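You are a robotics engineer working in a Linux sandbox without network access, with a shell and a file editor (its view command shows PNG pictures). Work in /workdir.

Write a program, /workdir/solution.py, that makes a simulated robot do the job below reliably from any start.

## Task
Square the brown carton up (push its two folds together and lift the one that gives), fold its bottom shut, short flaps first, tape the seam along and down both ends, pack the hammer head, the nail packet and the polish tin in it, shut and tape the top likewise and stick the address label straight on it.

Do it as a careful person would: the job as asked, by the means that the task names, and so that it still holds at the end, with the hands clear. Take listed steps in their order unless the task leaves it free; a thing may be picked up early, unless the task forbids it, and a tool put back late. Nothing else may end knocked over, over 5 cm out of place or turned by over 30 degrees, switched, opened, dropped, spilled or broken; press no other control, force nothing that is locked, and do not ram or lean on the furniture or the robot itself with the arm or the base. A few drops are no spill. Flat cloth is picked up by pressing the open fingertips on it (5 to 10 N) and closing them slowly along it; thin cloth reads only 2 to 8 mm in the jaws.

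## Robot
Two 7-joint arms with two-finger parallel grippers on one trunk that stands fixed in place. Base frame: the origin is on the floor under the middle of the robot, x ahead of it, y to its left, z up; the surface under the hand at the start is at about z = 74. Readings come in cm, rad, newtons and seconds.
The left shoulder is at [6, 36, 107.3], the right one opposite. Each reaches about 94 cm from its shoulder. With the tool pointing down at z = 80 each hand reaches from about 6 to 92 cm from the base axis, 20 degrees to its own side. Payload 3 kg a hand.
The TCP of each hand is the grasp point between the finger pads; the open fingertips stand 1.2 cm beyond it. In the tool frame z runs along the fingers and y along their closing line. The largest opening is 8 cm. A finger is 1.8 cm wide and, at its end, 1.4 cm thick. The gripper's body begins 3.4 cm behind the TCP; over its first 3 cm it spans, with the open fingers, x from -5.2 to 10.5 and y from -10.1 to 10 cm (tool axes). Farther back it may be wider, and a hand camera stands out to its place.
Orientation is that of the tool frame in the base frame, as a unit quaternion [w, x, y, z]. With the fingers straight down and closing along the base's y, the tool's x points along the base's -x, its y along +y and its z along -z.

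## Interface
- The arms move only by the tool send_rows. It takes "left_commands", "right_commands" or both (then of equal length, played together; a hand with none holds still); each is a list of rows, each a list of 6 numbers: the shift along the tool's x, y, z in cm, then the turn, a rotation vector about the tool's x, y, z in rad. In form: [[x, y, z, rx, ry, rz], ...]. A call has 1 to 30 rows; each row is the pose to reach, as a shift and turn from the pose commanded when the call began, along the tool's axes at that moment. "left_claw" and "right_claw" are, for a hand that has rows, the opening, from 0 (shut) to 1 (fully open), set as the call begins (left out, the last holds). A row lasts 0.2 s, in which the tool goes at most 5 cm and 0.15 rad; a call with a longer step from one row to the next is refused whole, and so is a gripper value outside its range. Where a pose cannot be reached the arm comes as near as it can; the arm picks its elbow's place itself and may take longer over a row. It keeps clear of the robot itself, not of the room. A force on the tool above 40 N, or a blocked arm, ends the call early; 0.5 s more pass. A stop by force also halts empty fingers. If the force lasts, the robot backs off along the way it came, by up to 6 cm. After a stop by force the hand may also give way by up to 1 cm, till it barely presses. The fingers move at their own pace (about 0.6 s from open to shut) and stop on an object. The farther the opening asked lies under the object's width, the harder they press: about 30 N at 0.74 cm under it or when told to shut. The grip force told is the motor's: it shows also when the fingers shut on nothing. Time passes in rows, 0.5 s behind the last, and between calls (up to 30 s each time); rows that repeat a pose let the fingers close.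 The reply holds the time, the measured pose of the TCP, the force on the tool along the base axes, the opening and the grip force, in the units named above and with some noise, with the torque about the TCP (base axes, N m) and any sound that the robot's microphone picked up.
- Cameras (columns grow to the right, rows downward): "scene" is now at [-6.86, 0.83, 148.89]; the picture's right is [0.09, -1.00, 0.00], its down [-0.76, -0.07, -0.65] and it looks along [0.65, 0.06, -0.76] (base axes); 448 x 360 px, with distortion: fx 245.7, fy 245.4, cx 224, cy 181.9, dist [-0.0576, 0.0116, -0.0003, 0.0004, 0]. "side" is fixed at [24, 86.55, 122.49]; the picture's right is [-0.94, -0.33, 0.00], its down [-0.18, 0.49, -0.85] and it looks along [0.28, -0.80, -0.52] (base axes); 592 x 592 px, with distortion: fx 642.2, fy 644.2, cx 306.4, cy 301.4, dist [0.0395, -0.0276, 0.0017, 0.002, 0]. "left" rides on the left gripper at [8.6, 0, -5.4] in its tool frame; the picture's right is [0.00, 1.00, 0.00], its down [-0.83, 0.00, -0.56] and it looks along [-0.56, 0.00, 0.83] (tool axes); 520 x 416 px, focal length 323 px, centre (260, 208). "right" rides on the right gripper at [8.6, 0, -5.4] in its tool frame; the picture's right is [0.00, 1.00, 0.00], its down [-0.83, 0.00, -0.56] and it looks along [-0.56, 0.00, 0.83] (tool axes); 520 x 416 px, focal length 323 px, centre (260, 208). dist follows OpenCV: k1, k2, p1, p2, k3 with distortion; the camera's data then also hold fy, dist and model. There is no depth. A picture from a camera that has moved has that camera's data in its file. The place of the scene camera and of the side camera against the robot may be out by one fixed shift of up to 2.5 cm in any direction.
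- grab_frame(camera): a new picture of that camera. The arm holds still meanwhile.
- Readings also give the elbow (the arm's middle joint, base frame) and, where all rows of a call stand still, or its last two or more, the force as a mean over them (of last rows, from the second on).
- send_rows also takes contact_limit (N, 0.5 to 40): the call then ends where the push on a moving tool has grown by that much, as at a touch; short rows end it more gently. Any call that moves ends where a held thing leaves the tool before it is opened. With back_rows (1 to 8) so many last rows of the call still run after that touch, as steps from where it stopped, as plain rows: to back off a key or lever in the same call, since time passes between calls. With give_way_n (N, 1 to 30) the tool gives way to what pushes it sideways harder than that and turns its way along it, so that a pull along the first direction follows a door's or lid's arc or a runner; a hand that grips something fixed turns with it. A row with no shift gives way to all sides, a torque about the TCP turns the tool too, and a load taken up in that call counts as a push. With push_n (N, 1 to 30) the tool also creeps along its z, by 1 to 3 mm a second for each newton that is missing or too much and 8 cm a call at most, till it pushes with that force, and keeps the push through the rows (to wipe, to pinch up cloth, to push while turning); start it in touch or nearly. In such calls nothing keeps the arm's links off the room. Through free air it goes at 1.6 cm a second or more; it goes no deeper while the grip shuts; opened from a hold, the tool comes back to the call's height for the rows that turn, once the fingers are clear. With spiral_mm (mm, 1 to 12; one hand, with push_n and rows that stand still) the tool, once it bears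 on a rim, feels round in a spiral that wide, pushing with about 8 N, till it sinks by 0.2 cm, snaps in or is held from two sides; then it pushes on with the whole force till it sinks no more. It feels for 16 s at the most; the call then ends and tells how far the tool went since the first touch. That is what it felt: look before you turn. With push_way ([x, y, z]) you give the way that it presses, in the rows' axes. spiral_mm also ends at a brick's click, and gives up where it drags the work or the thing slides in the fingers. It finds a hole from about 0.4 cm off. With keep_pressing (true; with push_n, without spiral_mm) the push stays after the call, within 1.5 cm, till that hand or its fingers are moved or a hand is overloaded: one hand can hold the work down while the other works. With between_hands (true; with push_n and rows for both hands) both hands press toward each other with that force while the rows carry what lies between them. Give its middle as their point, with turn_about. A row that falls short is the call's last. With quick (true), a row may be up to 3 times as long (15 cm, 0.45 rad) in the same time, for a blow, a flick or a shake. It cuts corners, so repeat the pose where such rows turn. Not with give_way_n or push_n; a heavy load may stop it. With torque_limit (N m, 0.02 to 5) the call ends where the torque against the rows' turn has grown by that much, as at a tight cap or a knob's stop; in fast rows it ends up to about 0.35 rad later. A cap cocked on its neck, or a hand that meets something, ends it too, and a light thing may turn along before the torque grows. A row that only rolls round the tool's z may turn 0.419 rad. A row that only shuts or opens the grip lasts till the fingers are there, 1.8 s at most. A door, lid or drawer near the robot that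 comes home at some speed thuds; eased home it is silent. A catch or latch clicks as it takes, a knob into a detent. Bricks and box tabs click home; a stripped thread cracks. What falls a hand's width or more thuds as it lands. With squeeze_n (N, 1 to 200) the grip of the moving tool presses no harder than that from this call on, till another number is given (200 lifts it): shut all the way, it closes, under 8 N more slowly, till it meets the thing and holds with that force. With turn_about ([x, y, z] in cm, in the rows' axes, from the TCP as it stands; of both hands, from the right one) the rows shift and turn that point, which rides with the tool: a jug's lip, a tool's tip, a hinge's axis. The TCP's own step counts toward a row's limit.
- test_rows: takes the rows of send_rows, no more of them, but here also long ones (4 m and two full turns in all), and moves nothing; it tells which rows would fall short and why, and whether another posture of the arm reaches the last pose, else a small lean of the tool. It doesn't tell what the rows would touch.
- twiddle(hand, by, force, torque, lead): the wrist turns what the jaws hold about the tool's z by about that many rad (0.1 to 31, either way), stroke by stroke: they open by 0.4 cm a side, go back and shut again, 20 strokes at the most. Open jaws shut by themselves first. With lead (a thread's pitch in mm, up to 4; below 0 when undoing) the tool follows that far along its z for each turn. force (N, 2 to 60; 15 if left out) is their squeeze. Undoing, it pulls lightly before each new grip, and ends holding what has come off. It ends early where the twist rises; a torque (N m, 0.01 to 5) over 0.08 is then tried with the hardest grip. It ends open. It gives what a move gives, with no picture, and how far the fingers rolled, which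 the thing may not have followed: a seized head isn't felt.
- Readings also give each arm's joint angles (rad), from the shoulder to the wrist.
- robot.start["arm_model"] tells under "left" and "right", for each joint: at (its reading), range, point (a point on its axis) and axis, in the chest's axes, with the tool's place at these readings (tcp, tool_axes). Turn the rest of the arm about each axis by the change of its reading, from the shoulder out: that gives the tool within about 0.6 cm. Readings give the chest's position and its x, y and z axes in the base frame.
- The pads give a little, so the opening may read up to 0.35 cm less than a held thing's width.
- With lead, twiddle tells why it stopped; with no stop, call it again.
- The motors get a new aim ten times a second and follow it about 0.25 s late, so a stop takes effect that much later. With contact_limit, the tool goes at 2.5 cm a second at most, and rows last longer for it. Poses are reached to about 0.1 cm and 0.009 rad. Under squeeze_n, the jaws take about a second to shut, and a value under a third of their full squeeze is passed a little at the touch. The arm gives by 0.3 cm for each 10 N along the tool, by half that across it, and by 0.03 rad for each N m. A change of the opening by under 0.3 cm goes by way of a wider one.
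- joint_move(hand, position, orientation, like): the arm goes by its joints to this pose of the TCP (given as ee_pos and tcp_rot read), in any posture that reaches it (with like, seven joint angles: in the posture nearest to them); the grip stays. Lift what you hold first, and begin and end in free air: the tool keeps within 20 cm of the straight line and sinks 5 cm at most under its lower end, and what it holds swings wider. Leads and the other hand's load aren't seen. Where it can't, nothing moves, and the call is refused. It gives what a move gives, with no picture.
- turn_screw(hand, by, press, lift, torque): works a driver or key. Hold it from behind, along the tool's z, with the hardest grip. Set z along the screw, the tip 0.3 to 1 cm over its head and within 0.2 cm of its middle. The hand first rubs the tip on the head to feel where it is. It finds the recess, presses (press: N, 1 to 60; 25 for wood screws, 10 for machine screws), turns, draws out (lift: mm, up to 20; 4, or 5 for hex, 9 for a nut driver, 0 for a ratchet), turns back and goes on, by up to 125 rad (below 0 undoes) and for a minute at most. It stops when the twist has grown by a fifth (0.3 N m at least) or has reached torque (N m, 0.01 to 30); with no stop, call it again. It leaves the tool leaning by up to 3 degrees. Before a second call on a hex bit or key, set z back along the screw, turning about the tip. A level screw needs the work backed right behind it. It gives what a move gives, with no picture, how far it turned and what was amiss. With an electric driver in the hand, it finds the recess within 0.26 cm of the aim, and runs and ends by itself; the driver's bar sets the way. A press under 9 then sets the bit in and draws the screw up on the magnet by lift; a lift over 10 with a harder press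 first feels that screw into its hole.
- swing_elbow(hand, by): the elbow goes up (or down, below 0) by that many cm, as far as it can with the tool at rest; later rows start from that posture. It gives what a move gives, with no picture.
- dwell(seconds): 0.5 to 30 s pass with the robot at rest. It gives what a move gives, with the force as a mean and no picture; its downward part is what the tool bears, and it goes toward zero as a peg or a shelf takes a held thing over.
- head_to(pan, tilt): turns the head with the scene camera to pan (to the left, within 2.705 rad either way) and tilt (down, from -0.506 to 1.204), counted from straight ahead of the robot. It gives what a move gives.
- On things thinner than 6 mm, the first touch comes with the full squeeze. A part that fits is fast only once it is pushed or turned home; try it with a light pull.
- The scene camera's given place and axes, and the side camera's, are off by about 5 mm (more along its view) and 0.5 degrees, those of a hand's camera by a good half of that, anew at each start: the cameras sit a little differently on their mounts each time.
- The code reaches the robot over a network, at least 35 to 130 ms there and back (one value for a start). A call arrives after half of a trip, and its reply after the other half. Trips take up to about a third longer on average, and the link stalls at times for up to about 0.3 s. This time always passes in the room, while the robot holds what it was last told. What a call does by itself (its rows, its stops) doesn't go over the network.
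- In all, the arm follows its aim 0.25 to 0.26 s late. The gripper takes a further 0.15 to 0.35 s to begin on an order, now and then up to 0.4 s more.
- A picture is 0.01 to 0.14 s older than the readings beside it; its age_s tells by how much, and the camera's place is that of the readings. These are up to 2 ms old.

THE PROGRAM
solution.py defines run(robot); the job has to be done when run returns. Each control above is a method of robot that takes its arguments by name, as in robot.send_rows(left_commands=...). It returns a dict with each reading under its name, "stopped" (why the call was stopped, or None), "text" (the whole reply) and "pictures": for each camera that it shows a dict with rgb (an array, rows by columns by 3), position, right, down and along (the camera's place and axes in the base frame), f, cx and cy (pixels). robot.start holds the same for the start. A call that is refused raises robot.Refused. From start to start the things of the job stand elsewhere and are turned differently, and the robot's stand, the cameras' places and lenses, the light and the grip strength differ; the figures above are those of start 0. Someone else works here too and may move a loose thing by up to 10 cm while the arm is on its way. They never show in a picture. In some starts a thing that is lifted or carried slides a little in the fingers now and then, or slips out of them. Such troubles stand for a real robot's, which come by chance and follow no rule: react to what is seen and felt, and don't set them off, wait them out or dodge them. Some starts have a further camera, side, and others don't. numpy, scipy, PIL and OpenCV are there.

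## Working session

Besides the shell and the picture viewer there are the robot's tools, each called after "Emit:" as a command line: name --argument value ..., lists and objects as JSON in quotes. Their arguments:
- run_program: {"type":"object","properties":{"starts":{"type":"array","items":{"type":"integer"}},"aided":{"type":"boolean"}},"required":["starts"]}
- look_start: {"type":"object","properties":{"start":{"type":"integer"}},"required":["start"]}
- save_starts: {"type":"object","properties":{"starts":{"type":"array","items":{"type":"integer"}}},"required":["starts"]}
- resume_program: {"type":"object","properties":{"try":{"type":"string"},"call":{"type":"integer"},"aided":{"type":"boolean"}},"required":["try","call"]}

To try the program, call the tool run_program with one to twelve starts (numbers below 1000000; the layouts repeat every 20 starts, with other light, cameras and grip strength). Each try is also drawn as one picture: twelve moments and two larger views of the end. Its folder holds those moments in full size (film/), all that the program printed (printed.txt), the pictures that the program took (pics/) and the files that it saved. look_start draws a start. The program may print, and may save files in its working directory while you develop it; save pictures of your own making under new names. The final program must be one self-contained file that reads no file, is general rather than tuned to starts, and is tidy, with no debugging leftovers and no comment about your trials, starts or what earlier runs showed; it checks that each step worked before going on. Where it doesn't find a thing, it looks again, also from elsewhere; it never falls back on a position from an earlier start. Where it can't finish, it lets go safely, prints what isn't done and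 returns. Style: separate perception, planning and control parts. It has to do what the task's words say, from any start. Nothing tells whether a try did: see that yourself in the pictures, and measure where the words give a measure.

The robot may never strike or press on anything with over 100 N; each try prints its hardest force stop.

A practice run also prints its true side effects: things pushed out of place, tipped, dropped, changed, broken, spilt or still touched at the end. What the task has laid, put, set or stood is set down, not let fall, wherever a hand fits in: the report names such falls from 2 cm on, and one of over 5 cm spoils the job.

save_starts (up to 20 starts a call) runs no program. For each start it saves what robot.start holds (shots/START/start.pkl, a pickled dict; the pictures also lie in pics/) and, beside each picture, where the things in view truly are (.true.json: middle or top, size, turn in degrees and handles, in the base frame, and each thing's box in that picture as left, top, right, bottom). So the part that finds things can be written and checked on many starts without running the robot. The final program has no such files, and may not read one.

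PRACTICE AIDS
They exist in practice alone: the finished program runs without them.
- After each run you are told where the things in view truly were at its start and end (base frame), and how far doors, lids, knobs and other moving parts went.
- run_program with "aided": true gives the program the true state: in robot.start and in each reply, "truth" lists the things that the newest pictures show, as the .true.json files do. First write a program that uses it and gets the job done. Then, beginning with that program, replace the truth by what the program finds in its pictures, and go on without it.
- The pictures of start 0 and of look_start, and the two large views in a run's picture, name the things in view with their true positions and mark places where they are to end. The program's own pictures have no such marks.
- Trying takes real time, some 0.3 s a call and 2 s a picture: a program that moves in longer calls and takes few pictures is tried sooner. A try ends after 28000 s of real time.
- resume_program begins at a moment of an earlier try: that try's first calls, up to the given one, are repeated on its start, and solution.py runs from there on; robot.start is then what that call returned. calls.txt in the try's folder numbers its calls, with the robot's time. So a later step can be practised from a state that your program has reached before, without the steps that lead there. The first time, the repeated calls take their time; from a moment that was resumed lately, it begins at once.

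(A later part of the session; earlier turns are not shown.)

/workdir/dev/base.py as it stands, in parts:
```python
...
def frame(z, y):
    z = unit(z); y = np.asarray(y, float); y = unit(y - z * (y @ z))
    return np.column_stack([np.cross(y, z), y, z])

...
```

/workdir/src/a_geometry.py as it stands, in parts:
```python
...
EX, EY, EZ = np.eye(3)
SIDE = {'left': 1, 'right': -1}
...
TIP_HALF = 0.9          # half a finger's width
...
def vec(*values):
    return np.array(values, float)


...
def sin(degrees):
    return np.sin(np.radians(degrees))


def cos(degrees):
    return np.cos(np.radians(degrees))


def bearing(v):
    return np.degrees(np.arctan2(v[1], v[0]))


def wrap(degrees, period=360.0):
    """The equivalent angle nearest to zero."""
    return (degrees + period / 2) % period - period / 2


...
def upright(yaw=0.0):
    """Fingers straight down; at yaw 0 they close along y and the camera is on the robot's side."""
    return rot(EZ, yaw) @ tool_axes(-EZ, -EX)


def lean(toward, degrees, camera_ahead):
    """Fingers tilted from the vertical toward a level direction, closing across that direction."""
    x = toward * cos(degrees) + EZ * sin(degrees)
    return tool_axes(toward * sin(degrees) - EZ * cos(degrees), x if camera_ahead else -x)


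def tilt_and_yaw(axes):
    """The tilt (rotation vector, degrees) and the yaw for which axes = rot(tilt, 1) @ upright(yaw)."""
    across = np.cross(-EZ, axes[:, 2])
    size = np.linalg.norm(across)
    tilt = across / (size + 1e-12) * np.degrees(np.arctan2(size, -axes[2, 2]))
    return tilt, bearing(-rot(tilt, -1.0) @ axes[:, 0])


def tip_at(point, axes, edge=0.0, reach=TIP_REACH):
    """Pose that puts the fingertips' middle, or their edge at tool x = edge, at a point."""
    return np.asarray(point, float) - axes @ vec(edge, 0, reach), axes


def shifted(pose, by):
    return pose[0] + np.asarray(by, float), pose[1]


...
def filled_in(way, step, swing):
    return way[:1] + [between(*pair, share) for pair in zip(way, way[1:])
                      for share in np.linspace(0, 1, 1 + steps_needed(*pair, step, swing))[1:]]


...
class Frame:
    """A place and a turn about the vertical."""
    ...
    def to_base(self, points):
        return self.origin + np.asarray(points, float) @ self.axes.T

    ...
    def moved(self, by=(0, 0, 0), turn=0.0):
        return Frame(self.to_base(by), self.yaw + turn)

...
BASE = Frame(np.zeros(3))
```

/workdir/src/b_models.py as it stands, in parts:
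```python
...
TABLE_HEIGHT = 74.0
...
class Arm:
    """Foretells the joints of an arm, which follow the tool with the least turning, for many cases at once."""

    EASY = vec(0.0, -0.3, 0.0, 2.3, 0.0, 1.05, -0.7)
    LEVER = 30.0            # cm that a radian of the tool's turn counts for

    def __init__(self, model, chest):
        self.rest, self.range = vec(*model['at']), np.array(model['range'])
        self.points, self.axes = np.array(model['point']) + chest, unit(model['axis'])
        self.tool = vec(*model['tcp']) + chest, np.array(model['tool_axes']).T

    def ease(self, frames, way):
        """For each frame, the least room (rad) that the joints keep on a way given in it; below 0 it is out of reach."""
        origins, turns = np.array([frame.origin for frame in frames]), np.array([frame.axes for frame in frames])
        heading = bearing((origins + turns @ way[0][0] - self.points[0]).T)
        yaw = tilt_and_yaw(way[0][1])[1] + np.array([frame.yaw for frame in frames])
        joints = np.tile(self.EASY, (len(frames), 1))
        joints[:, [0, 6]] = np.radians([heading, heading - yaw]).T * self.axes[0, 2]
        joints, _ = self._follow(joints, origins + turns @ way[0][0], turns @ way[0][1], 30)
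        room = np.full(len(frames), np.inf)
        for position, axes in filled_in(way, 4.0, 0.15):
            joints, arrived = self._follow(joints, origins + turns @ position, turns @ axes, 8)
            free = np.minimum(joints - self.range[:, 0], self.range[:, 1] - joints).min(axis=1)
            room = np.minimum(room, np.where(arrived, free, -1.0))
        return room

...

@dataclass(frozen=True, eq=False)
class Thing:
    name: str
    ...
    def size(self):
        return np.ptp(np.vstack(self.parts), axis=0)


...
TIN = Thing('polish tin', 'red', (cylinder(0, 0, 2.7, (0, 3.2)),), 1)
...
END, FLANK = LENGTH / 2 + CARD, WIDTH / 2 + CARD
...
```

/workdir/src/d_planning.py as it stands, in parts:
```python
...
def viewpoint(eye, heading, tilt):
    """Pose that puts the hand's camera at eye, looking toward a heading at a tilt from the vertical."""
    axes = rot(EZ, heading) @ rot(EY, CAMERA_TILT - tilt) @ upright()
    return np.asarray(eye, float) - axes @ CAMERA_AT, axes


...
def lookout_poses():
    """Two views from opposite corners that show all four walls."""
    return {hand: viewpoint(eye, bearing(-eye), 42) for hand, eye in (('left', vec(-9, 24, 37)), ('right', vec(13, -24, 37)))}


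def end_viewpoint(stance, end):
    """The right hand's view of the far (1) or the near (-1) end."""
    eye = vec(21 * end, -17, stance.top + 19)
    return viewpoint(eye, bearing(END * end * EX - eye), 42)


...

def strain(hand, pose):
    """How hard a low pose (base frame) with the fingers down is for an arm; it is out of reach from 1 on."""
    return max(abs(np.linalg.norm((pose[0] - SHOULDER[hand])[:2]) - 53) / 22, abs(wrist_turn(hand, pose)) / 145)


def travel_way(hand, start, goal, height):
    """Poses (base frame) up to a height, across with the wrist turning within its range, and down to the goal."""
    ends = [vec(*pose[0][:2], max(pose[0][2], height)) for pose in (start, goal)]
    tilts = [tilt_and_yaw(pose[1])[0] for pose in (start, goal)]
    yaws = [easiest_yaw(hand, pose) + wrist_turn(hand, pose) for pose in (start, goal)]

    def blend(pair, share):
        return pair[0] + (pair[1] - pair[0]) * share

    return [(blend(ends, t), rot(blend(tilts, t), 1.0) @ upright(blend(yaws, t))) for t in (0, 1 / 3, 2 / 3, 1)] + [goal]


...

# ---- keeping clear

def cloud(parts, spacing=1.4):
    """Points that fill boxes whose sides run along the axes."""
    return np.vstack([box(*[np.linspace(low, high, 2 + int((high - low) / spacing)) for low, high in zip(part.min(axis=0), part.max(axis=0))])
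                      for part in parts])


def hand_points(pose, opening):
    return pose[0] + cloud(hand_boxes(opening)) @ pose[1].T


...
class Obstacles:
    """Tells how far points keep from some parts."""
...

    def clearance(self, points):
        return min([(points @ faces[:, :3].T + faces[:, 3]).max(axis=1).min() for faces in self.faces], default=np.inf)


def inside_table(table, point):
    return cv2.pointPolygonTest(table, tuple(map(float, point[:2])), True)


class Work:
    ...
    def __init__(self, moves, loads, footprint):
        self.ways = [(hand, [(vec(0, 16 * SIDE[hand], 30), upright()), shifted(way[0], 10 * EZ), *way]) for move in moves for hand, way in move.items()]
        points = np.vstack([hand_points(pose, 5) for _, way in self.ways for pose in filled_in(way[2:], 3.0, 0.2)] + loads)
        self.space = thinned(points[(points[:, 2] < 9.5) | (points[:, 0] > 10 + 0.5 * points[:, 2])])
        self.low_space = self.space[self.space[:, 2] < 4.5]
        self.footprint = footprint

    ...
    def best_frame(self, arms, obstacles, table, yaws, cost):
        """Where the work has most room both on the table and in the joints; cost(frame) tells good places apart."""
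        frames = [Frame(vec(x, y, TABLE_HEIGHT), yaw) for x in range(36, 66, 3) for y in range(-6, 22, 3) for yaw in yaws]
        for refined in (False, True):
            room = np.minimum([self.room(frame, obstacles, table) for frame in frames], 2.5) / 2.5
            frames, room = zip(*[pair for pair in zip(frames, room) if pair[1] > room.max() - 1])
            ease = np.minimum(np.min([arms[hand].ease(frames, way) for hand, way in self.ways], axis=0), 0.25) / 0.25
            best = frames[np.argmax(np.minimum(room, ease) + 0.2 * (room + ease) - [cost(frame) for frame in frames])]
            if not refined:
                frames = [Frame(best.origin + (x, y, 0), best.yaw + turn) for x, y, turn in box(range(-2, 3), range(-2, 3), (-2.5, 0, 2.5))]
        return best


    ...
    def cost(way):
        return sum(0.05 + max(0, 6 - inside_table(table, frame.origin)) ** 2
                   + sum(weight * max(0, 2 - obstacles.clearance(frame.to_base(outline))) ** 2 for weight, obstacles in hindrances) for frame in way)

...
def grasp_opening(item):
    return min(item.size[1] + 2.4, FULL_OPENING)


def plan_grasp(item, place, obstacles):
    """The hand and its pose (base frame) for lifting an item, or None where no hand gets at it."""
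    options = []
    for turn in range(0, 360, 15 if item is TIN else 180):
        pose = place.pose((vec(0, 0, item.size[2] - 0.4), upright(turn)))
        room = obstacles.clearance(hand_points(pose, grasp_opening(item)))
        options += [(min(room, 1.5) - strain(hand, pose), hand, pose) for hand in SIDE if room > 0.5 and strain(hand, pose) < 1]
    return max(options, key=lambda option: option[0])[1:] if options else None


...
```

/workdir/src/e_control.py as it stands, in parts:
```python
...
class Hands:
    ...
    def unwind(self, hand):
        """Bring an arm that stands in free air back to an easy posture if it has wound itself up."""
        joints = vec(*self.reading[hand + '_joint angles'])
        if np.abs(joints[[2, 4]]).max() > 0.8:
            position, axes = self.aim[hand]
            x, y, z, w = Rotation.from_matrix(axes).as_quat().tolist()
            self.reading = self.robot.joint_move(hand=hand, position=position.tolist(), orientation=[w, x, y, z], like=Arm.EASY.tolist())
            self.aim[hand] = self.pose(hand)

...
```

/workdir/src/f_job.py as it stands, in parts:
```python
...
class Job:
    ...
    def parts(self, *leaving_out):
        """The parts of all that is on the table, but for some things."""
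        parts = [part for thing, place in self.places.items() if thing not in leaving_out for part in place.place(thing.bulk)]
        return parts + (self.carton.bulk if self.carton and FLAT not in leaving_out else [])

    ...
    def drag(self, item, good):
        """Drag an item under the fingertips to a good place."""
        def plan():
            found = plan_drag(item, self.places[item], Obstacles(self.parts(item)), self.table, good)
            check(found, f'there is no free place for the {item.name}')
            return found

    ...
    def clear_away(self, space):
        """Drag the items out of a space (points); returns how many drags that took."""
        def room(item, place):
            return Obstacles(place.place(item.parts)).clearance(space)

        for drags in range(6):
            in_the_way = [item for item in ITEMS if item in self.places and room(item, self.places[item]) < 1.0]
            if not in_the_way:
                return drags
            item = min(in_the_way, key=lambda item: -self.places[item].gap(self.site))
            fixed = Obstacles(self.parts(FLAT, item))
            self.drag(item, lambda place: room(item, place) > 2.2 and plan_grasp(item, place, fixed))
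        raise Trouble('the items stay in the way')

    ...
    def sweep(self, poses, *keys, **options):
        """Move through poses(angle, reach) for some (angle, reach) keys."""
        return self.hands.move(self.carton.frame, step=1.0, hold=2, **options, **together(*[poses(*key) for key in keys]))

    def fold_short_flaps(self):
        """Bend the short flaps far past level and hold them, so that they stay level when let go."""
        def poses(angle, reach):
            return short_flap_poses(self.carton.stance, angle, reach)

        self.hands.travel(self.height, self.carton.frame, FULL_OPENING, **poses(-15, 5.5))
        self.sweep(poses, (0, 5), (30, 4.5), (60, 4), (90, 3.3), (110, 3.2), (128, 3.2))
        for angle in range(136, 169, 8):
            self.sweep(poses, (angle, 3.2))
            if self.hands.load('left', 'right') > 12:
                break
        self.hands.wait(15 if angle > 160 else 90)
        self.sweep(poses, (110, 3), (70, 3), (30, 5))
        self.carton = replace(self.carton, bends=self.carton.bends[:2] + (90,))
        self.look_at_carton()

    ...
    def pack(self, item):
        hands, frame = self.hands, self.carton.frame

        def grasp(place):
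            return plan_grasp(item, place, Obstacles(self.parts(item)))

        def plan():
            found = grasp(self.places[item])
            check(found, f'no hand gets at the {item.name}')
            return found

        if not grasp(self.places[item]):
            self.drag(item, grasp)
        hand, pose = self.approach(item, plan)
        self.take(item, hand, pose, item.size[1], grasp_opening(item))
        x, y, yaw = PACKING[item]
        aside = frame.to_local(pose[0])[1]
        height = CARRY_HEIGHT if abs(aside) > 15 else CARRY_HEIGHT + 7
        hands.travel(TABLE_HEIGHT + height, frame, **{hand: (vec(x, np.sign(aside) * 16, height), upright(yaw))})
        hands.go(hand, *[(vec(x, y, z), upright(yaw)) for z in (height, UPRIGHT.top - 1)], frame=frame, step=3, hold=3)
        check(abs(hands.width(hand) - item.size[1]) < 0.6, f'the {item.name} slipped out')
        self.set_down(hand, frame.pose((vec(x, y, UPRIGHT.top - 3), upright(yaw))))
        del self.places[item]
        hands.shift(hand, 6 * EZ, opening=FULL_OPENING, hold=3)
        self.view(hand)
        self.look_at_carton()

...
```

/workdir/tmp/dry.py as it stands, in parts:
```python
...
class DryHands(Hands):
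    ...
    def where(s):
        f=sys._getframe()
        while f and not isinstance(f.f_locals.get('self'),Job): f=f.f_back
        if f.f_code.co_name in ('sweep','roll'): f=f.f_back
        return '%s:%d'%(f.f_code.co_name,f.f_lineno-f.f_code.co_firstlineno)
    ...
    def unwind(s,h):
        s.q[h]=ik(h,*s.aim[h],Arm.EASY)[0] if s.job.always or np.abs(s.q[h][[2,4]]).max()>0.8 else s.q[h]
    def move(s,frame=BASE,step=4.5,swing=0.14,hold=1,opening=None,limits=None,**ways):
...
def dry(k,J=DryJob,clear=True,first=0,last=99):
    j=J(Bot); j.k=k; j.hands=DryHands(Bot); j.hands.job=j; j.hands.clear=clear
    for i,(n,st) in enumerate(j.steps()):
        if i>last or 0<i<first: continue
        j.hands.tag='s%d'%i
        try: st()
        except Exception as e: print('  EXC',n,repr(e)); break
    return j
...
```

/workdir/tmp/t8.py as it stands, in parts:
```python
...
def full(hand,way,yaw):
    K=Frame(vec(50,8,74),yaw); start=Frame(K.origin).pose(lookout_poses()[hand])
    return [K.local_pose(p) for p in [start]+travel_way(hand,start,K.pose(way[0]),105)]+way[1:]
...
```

```bash
cd /workdir && python - <<'E'
p='src/b_models.py'; s=open(p).read()
a=s.index("    def ease(self"); b=s.index("@dataclass(frozen=True, eq=False)\nclass Thing")
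s=s[:a]+'''    def rehearse(self, frames, way):
        """For a way given in each of some frames: the least room (rad) that the joints keep, and the wrist's places."""
        origins, turns = np.array([frame.origin for frame in frames]), np.array([frame.axes for frame in frames])
        heading = bearing((origins + turns @ way[0][0] - self.points[0]).T)
        yaw = tilt_and_yaw(way[0][1])[1] + np.array([frame.yaw for frame in frames])
        joints = np.tile(self.EASY, (len(frames), 1))
        joints[:, [0, 6]] = np.radians([heading, heading - yaw]).T * self.axes[0, 2]
        joints[:, 6] = self.EASY[6] + wrap(joints[:, 6] - self.EASY[6], 2 * np.pi)
        room, wrists = np.full(len(frames), np.inf), []
        for position, axes in filled_in(way, 4.0, 0.15):
            joints, wrist, arrived = self._follow(joints, origins + turns @ position, turns @ axes, 8 if wrists else 30)
            free = np.minimum(joints - self.range[:, 0], self.range[:, 1] - joints).min(axis=1)
            room = np.minimum(room, np.where(arrived, free, -1.0))
            wrists.append(wrist)
        return room, np.array(wrists)

    def _follow(self, joints, positions, axes, steps):
        """The joints and the wrist after some steps toward poses, and whether the tool is there."""
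        joints, wrist, away = joints.copy(), np.zeros((len(joints), 3)), np.ones(len(joints), bool)
        while steps and away.any():
            position, turn, jacobian, wrist[away] = self._chain(joints[away])
            twist = Rotation.from_matrix(axes[away] @ turn.transpose(0, 2, 1)).as_rotvec()
            error = np.hstack([positions[away] - position, self.LEVER * twist])
            pull = np.linalg.solve(jacobian @ jacobian.transpose(0, 2, 1) + 2 * np.eye(6), error[:, :, None])
            change = (jacobian.transpose(0, 2, 1) @ pull)[:, :, 0]
            joints[away] += change * 0.2 / np.maximum(np.abs(change).max(axis=1, keepdims=True), 0.2)
            away[away] = np.linalg.norm(error, axis=1) > 0.25
            steps -= 1
        return joints, wrist, ~away

    def _chain(self, joints):
        """The TCP, the tool's axes, the Jacobian and the wrist."""
        turn, shift, points, axes = np.tile(np.eye(3), (len(joints), 1, 1)), 0, [], []
        for point, axis, angles in zip(self.points, self.axes, (joints - self.rest).T):
            points.append(turn @ point + shift)
            axes.append(turn @ axis)
            turn = turn @ Rotation.from_rotvec(angles[:, None] * axis).as_matrix()
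            shift = points[-1] - turn @ point
        position, axes = turn @ self.tool[0] + shift, np.stack(axes, axis=2)
        levers = np.cross(axes, position[:, :, None] - np.stack(points, axis=2), axis=1)
        return position, turn @ self.tool[1], np.concatenate([levers, self.LEVER * axes], axis=1), points[5]


'''+s[b:]
s=s.replace("    LEVER = 30.0            # cm that a radian of the tool's turn counts for\n","    LEVER = 30.0            # cm that a radian of the tool's turn counts for\n    WRIST_RADIUS = 6.0\n")
open(p,'w').write(s)

p='src/d_planning.py'; s=open(p).read()
a=s.index("def strain("); b=s.index("def travel_way(")
s=s[:a]+s[b:]
s=s.replace('''    def clearance(self, points):
        return min([(points @ faces[:, :3].T + faces[:, 3]).max(axis=1).min() for faces in self.faces], default=np.inf)
''','''    def distances(self, points):
        nearest = np.full(points.shape[:-1], np.inf)
        for faces in self.faces:
            nearest = np.minimum(nearest, (points @ faces[:, :3].T + faces[:, 3]).max(axis=-1))
        return nearest

    def clearance(self, points):
        return self.distances(points).min()


def ease(arm, frames, way, obstacles):
    """For each frame, how easy a way given in it is for an arm's joints and its wrist: 1 is ample, below 0 it is impossible."""
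    room, wrists = arm.rehearse(frames, way)
    gap = np.minimum(obstacles.distances(wrists), wrists[..., 2] - TABLE_HEIGHT).min(axis=0) - Arm.WRIST_RADIUS
    return np.minimum(room / 0.25, gap / AMPLE_ROOM)
''')
s=s.replace("# ---- keeping clear\n","# ---- keeping clear\n\nAMPLE_ROOM = 2.5\n\n")
s=s.replace("[(vec(0, 16 * SIDE[hand], 30), upright()), shifted(way[0], 10 * EZ), *way]) for move in moves for hand, way in move.items()]","[lookout_poses()[hand], (vec(0, 18 * SIDE[hand], 28), upright()), shifted(way[0], 10 * EZ), *way])\n                     for move in moves for hand, way in move.items()]").replace("for _, way in self.ways for pose in filled_in(way[2:], 3.0, 0.2)]","for move in moves for way in move.values() for pose in filled_in(way, 3.0, 0.2)]")
s=s.replace('''            room = np.minimum([self.room(frame, obstacles, table) for frame in frames], 2.5) / 2.5
''','''            room = np.minimum([self.room(frame, obstacles, table) / AMPLE_ROOM for frame in frames], 1)
''').replace('''            ease = np.minimum(np.min([arms[hand].ease(frames, way) for hand, way in self.ways], axis=0), 0.25) / 0.25
            best = frames[np.argmax(np.minimum(room, ease) + 0.2 * (room + ease) - [cost(frame) for frame in frames])]
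''','''            reach = np.minimum(np.min([ease(arms[hand], frames, way, obstacles) for hand, way in self.ways], axis=0), 1.5)
            best = frames[np.argmax(np.minimum(room, reach) + 0.2 * (room + reach) - [cost(frame) for frame in frames])]
''')
s=s.replace("    return viewpoint(eye, bearing(END * end * EX - eye), 42)","    return viewpoint(eye, bearing(END * end * EX - eye), 22 if end > 0 else 36)")
a=s.index("def plan_grasp(")
s=s[:a]+'''def plan_grasps(item, places, obstacles, arms):
    """For each place of an item, the hand and its pose (base frame) for lifting it there, or None where no hand gets at it."""
    turns, pose = range(0, 360, 30 if item is TIN else 180), (vec(0, 0, item.size[2] - 0.4), upright())
    frames, points = [place.moved(turn=turn) for place in places for turn in turns], hand_points(pose, grasp_opening(item))
    room = np.array([obstacles.clearance(frame.to_base(points)) for frame in frames])
    options = [[] for _ in places]
    for hand, arm in arms.items():
        reach = ease(arm, frames, [shifted(pose, 16 * EZ), pose], obstacles)
        for k in np.flatnonzero((room > 0.5) & (reach > 0.35)):
            merit = min(room[k], 1.5) + 0.5 * min(reach[k], 2) + 0.01 * SIDE[hand] * frames[k].origin[1]
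            options[k // len(turns)].append((merit, hand, frames[k].pose(pose)))
    return [max(found, key=lambda option: option[0])[1:] if found else None for found in options]


def dragging_holds(top, obstacles, arms):
    """Hands and poses (base frame) with the fingertips on a point, the upright and easy ones first."""
    frames, holds = [Frame(top, yaw) for yaw in range(0, 360, 30)], []
    for hand, degrees in itertools.product(SIDE, (0, 16, 30)):
        pose = tip_at((0, 0, 0), lean(EX, degrees, True), -TIP_HALF * (degrees > 0))
        reach = ease(arms[hand], frames, [shifted(pose, 14 * EZ), pose], obstacles)
        holds += [(degrees / 30 - min(easy, 2), hand, frame.pose(pose)) for frame, easy in zip(frames, reach) if easy > 0.35]
    return [hold[1:] for hold in sorted(holds, key=lambda hold: hold[0])]


def plan_drag(item, place, obstacles, table, arms, good):
    """The hand, its pose (base frame) and the shortest shift that drags an item to a place that good(places) accepts, or None."""
    def room(points, shift):
        return min(obstacles.clearance(points + step) for step in np.linspace(0, 1, 2 + int(np.linalg.norm(shift) / 2))[:, None] * shift)

    body, top = place.to_base(cloud(item.parts)), place.to_base((0, 0, item.size[2]))
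    needed, holds = min(obstacles.clearance(body), 1.0) - 0.05, dragging_holds(top, obstacles, arms)
    shifts = [distance * vec(cos(heading), sin(heading), 0) for distance in range(3, 27, 2) for heading in range(0, 360, 15)]
    shifts = [shift for shift in shifts if inside_table(table, top + shift) > 5 and room(body, shift) > needed]
    for shift in itertools.compress(shifts, shifts and good([Frame(place.origin + shift, place.yaw) for shift in shifts])):
        for hand, pose in holds:
            if room(hand_points(pose, 0), shift) > 0.7 and ease(arms[hand], [BASE], [pose, shifted(pose, shift)], obstacles)[0] > 0.35:
                return hand, pose, shift
    return None
'''
open(p,'w').write(s)

p='src/e_control.py'; s=open(p).read()
s=s.replace("if np.abs(joints[[2, 4]]).max() > 0.8:","if np.abs(joints[[2, 4]]).max() > 0.5:")
open(p,'w').write(s)

p='src/f_job.py'; s=open(p).read()
s=s.replace("Obstacles(self.parts(item)), self.table, good)","Obstacles(self.parts(item)), self.table, self.arms, good)")
s=s.replace('''            self.drag(item, lambda place: room(item, place) > 2.2 and plan_grasp(item, place, fixed))
''','''            self.drag(item, lambda places: [grasp and room(item, place) > 2.2
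                                            for place, grasp in zip(places, plan_grasps(item, places, fixed, self.arms))])
''')
s=s.replace('''        def grasp(place):
            return plan_grasp(item, place, Obstacles(self.parts(item)))

        def plan():
            found = grasp(self.places[item])
''','''        def grasps(places):
            return plan_grasps(item, places, Obstacles(self.parts(item)), self.arms)

        def plan():
            found, = grasps([self.places[item]])
''').replace('''        if not grasp(self.places[item]):
            self.drag(item, grasp)
''','''        if not grasps([self.places[item]])[0]:
            self.drag(item, grasps)
''')
s=s.replace('''        self.sweep(poses, (110, 3), (70, 3), (30, 5))
''','''        self.sweep(poses, (110, 3), (70, 3), (30, 5))
        self.hands.move(**{hand: [shifted(self.hands.aim[hand], by) for by in ((0, 0, 5), (0, 10 * side, 8))] for hand, side in SIDE.items()})
''')
open(p,'w').write(s)
p='tmp/dry.py'; s=open(p).read()
s=s.replace(">0.8 else",">0.5 else")
open(p,'w').write(s)
E
(OMP_NUM_THREADS=1 python tmp/dry.py 0 12 7 > tmp/o1.txt 2>&1 &  OMP_NUM_THREADS=1 python tmp/dry.py 19 10 13 > tmp/o2.txt 2>&1; wait); cat tmp/o1.txt tmp/o2.txt
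```

```text
0 [0. 0.] site (43.0,14.0,-5.0) drag nail packet 9 (53.0,13.0,2.5) drag hammer head 3  t=763s
    s6 hands 0.95  tape_seam:4
    s10 fixed 0.91 l take:2
    s13 hands 0.95  tape_seam:4
    s14 fixed -0.10 l label:7 | links -1.11 l label:6
12 [-10.  -5.] site (36.0,4.0,-2.5)(46.0,5.0,-2.5) drag nail packet 3  t=751s
    s2 R 0.10 j4+ square_up:16 | fixed 0.34 l square_up:4 | links 0.26 l square_up:16
    s3 L -0.04 j4+ turn_over:3 | R -0.01 j4+ turn_over:3 | fixed 0.02 r turn_over:12
    s6 R 0.08 j4+ tape_near_end:3 | hands 0.95  tape_seam:4
    s7 links -0.26 l turn_over:12
    s10 L -0.17 j1+ set_down:2 | fixed 0.88 l drag:8 | links -1.00 l take:2
    s12 fixed 0.68 l fold_short_flaps:8
    s13 R 0.11 j4+ tape_near_end:3 | hands 0.95  tape_seam:4 | fixed 0.25 l raise_long_flaps:2 | gun 0.44  tape_far_end:9
    s14 L 0.04 j4+ label:5 | fixed -0.10 l label:7 | links -1.11 l label:6
  EXC pack the nail packet TypeError('cannot unpack non-iterable NoneType object')
7 [ -5. -10.] site (43.0,0.0,-12.5)(41.0,9.0,2.5) t=410s
    s2 L -0.12 j7+ square_up:13 | fixed 0.50 l square_up:4 | links -0.79 l square_up:16
    s3 R 0.01 j4+ turn_over:3 | fixed 0.26 r turn_over:12
    s5 hands -0.40  spin:9 | arms -0.18  spin:9
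    s6 L 0.07 j4+ tape_seam:4 | R 0.01 j5+ tape_near_end:3 | hands 0.95  tape_seam:4
    s7 fixed 0.95 l turn_over:12
19 [-10. -10.] site (43.0,4.0,-7.5)(45.0,8.0,2.5) drag hammer head 3  drag polish tin 5  t=772s
    s2 L -0.34 j7+ square_up:13 | fixed 0.56 l square_up:4 | links -1.78 l square_up:4
    s3 fixed 0.97 r turn_over:12 | links 0.49 l turn_over:3
    s5 hands 0.61  spin:9
    s6 R 0.09 j4+ tape_near_end:3 | hands 0.95  tape_seam:4
    s7 links -0.26 l turn_over:11
    s8 L 0.01 j1+ splay:3
    s9 hands 0.41  make_way:4 | fixed 0.80 l take:2
    s13 hands 0.95  tape_seam:4 | fixed 0.89 l raise_long_flaps:2
    s14 L -0.00 j4+ label:20 | fixed -0.10 l label:7 | links -1.11 l label:6
  EXC lay the flat carton in a free place TypeError('cannot unpack non-iterable NoneType object')
10 [15. -5.] site (58.0,14.0,2.5) t=8s
13 [-10. -10.] site (53.0,1.0,-7.5)(48.0,2.0,-7.5) drag nail packet 5  t=759s
    s2 fixed -0.31 r square_up:4 | links -0.81 l square_up:3
    s3 links -0.07 l turn_over:3
    s5 arms 0.49  spin:9
    s6 R -0.20 j5+ tape_near_end:6 | hands 0.95  tape_seam:4
    s7 links -0.16 l turn_over:12
    s10 L 0.10 j4+ take:1 | fixed 0.85 l drag:10
    s13 R 0.11 j4+ tape_near_end:3 | hands 0.95  tape_seam:4 | fixed 0.84 l raise_long_flaps:2
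    s14 L -0.02 j4+ label:5 | fixed -0.10 l label:7 | links -1.11 l label:6
```

```bash
cd /workdir && wc -l src/*.py && cat build.py
```

```text
  157 src/a_geometry.py
  166 src/b_models.py
  284 src/c_perception.py
  411 src/d_planning.py
   85 src/dev.py
  132 src/e_control.py
  530 src/f_job.py
 1765 total
"""python build.py final | dev [tries=N] [last=K] [from=RUN:STEP]"""
import sys, glob, pickle
src = ''.join(open(f).read() for f in sorted(glob.glob('/workdir/src/[a-f]_*.py')))
if sys.argv[1] == 'dev':
    o = dict(a.split('=') for a in sys.argv[2:]); R = None
    if 'from' in o:
        run, step = o['from'].split(':'); R = pickle.load(open(glob.glob('/workdir/runs/%s*' % run)[0] + '/states.pkl', 'rb'))[int(step)]
        print('resume', glob.glob('/workdir/runs/%s*' % run)[0].split('/')[-1], 'call', R['call'])
    src += '\nARM_MODEL = %r\n' % pickle.load(open('/workdir/shots/0/start.pkl', 'rb'))['arm_model']
    src += open('/workdir/src/dev.py').read() + '\nTRIES, LAST, RESUME = %s, %s, %r\n' % (o.get('tries', 1), o.get('last', 99), R)
open('/workdir/solution.py', 'w').write(src); compile(src, 'solution.py', 'exec')
```

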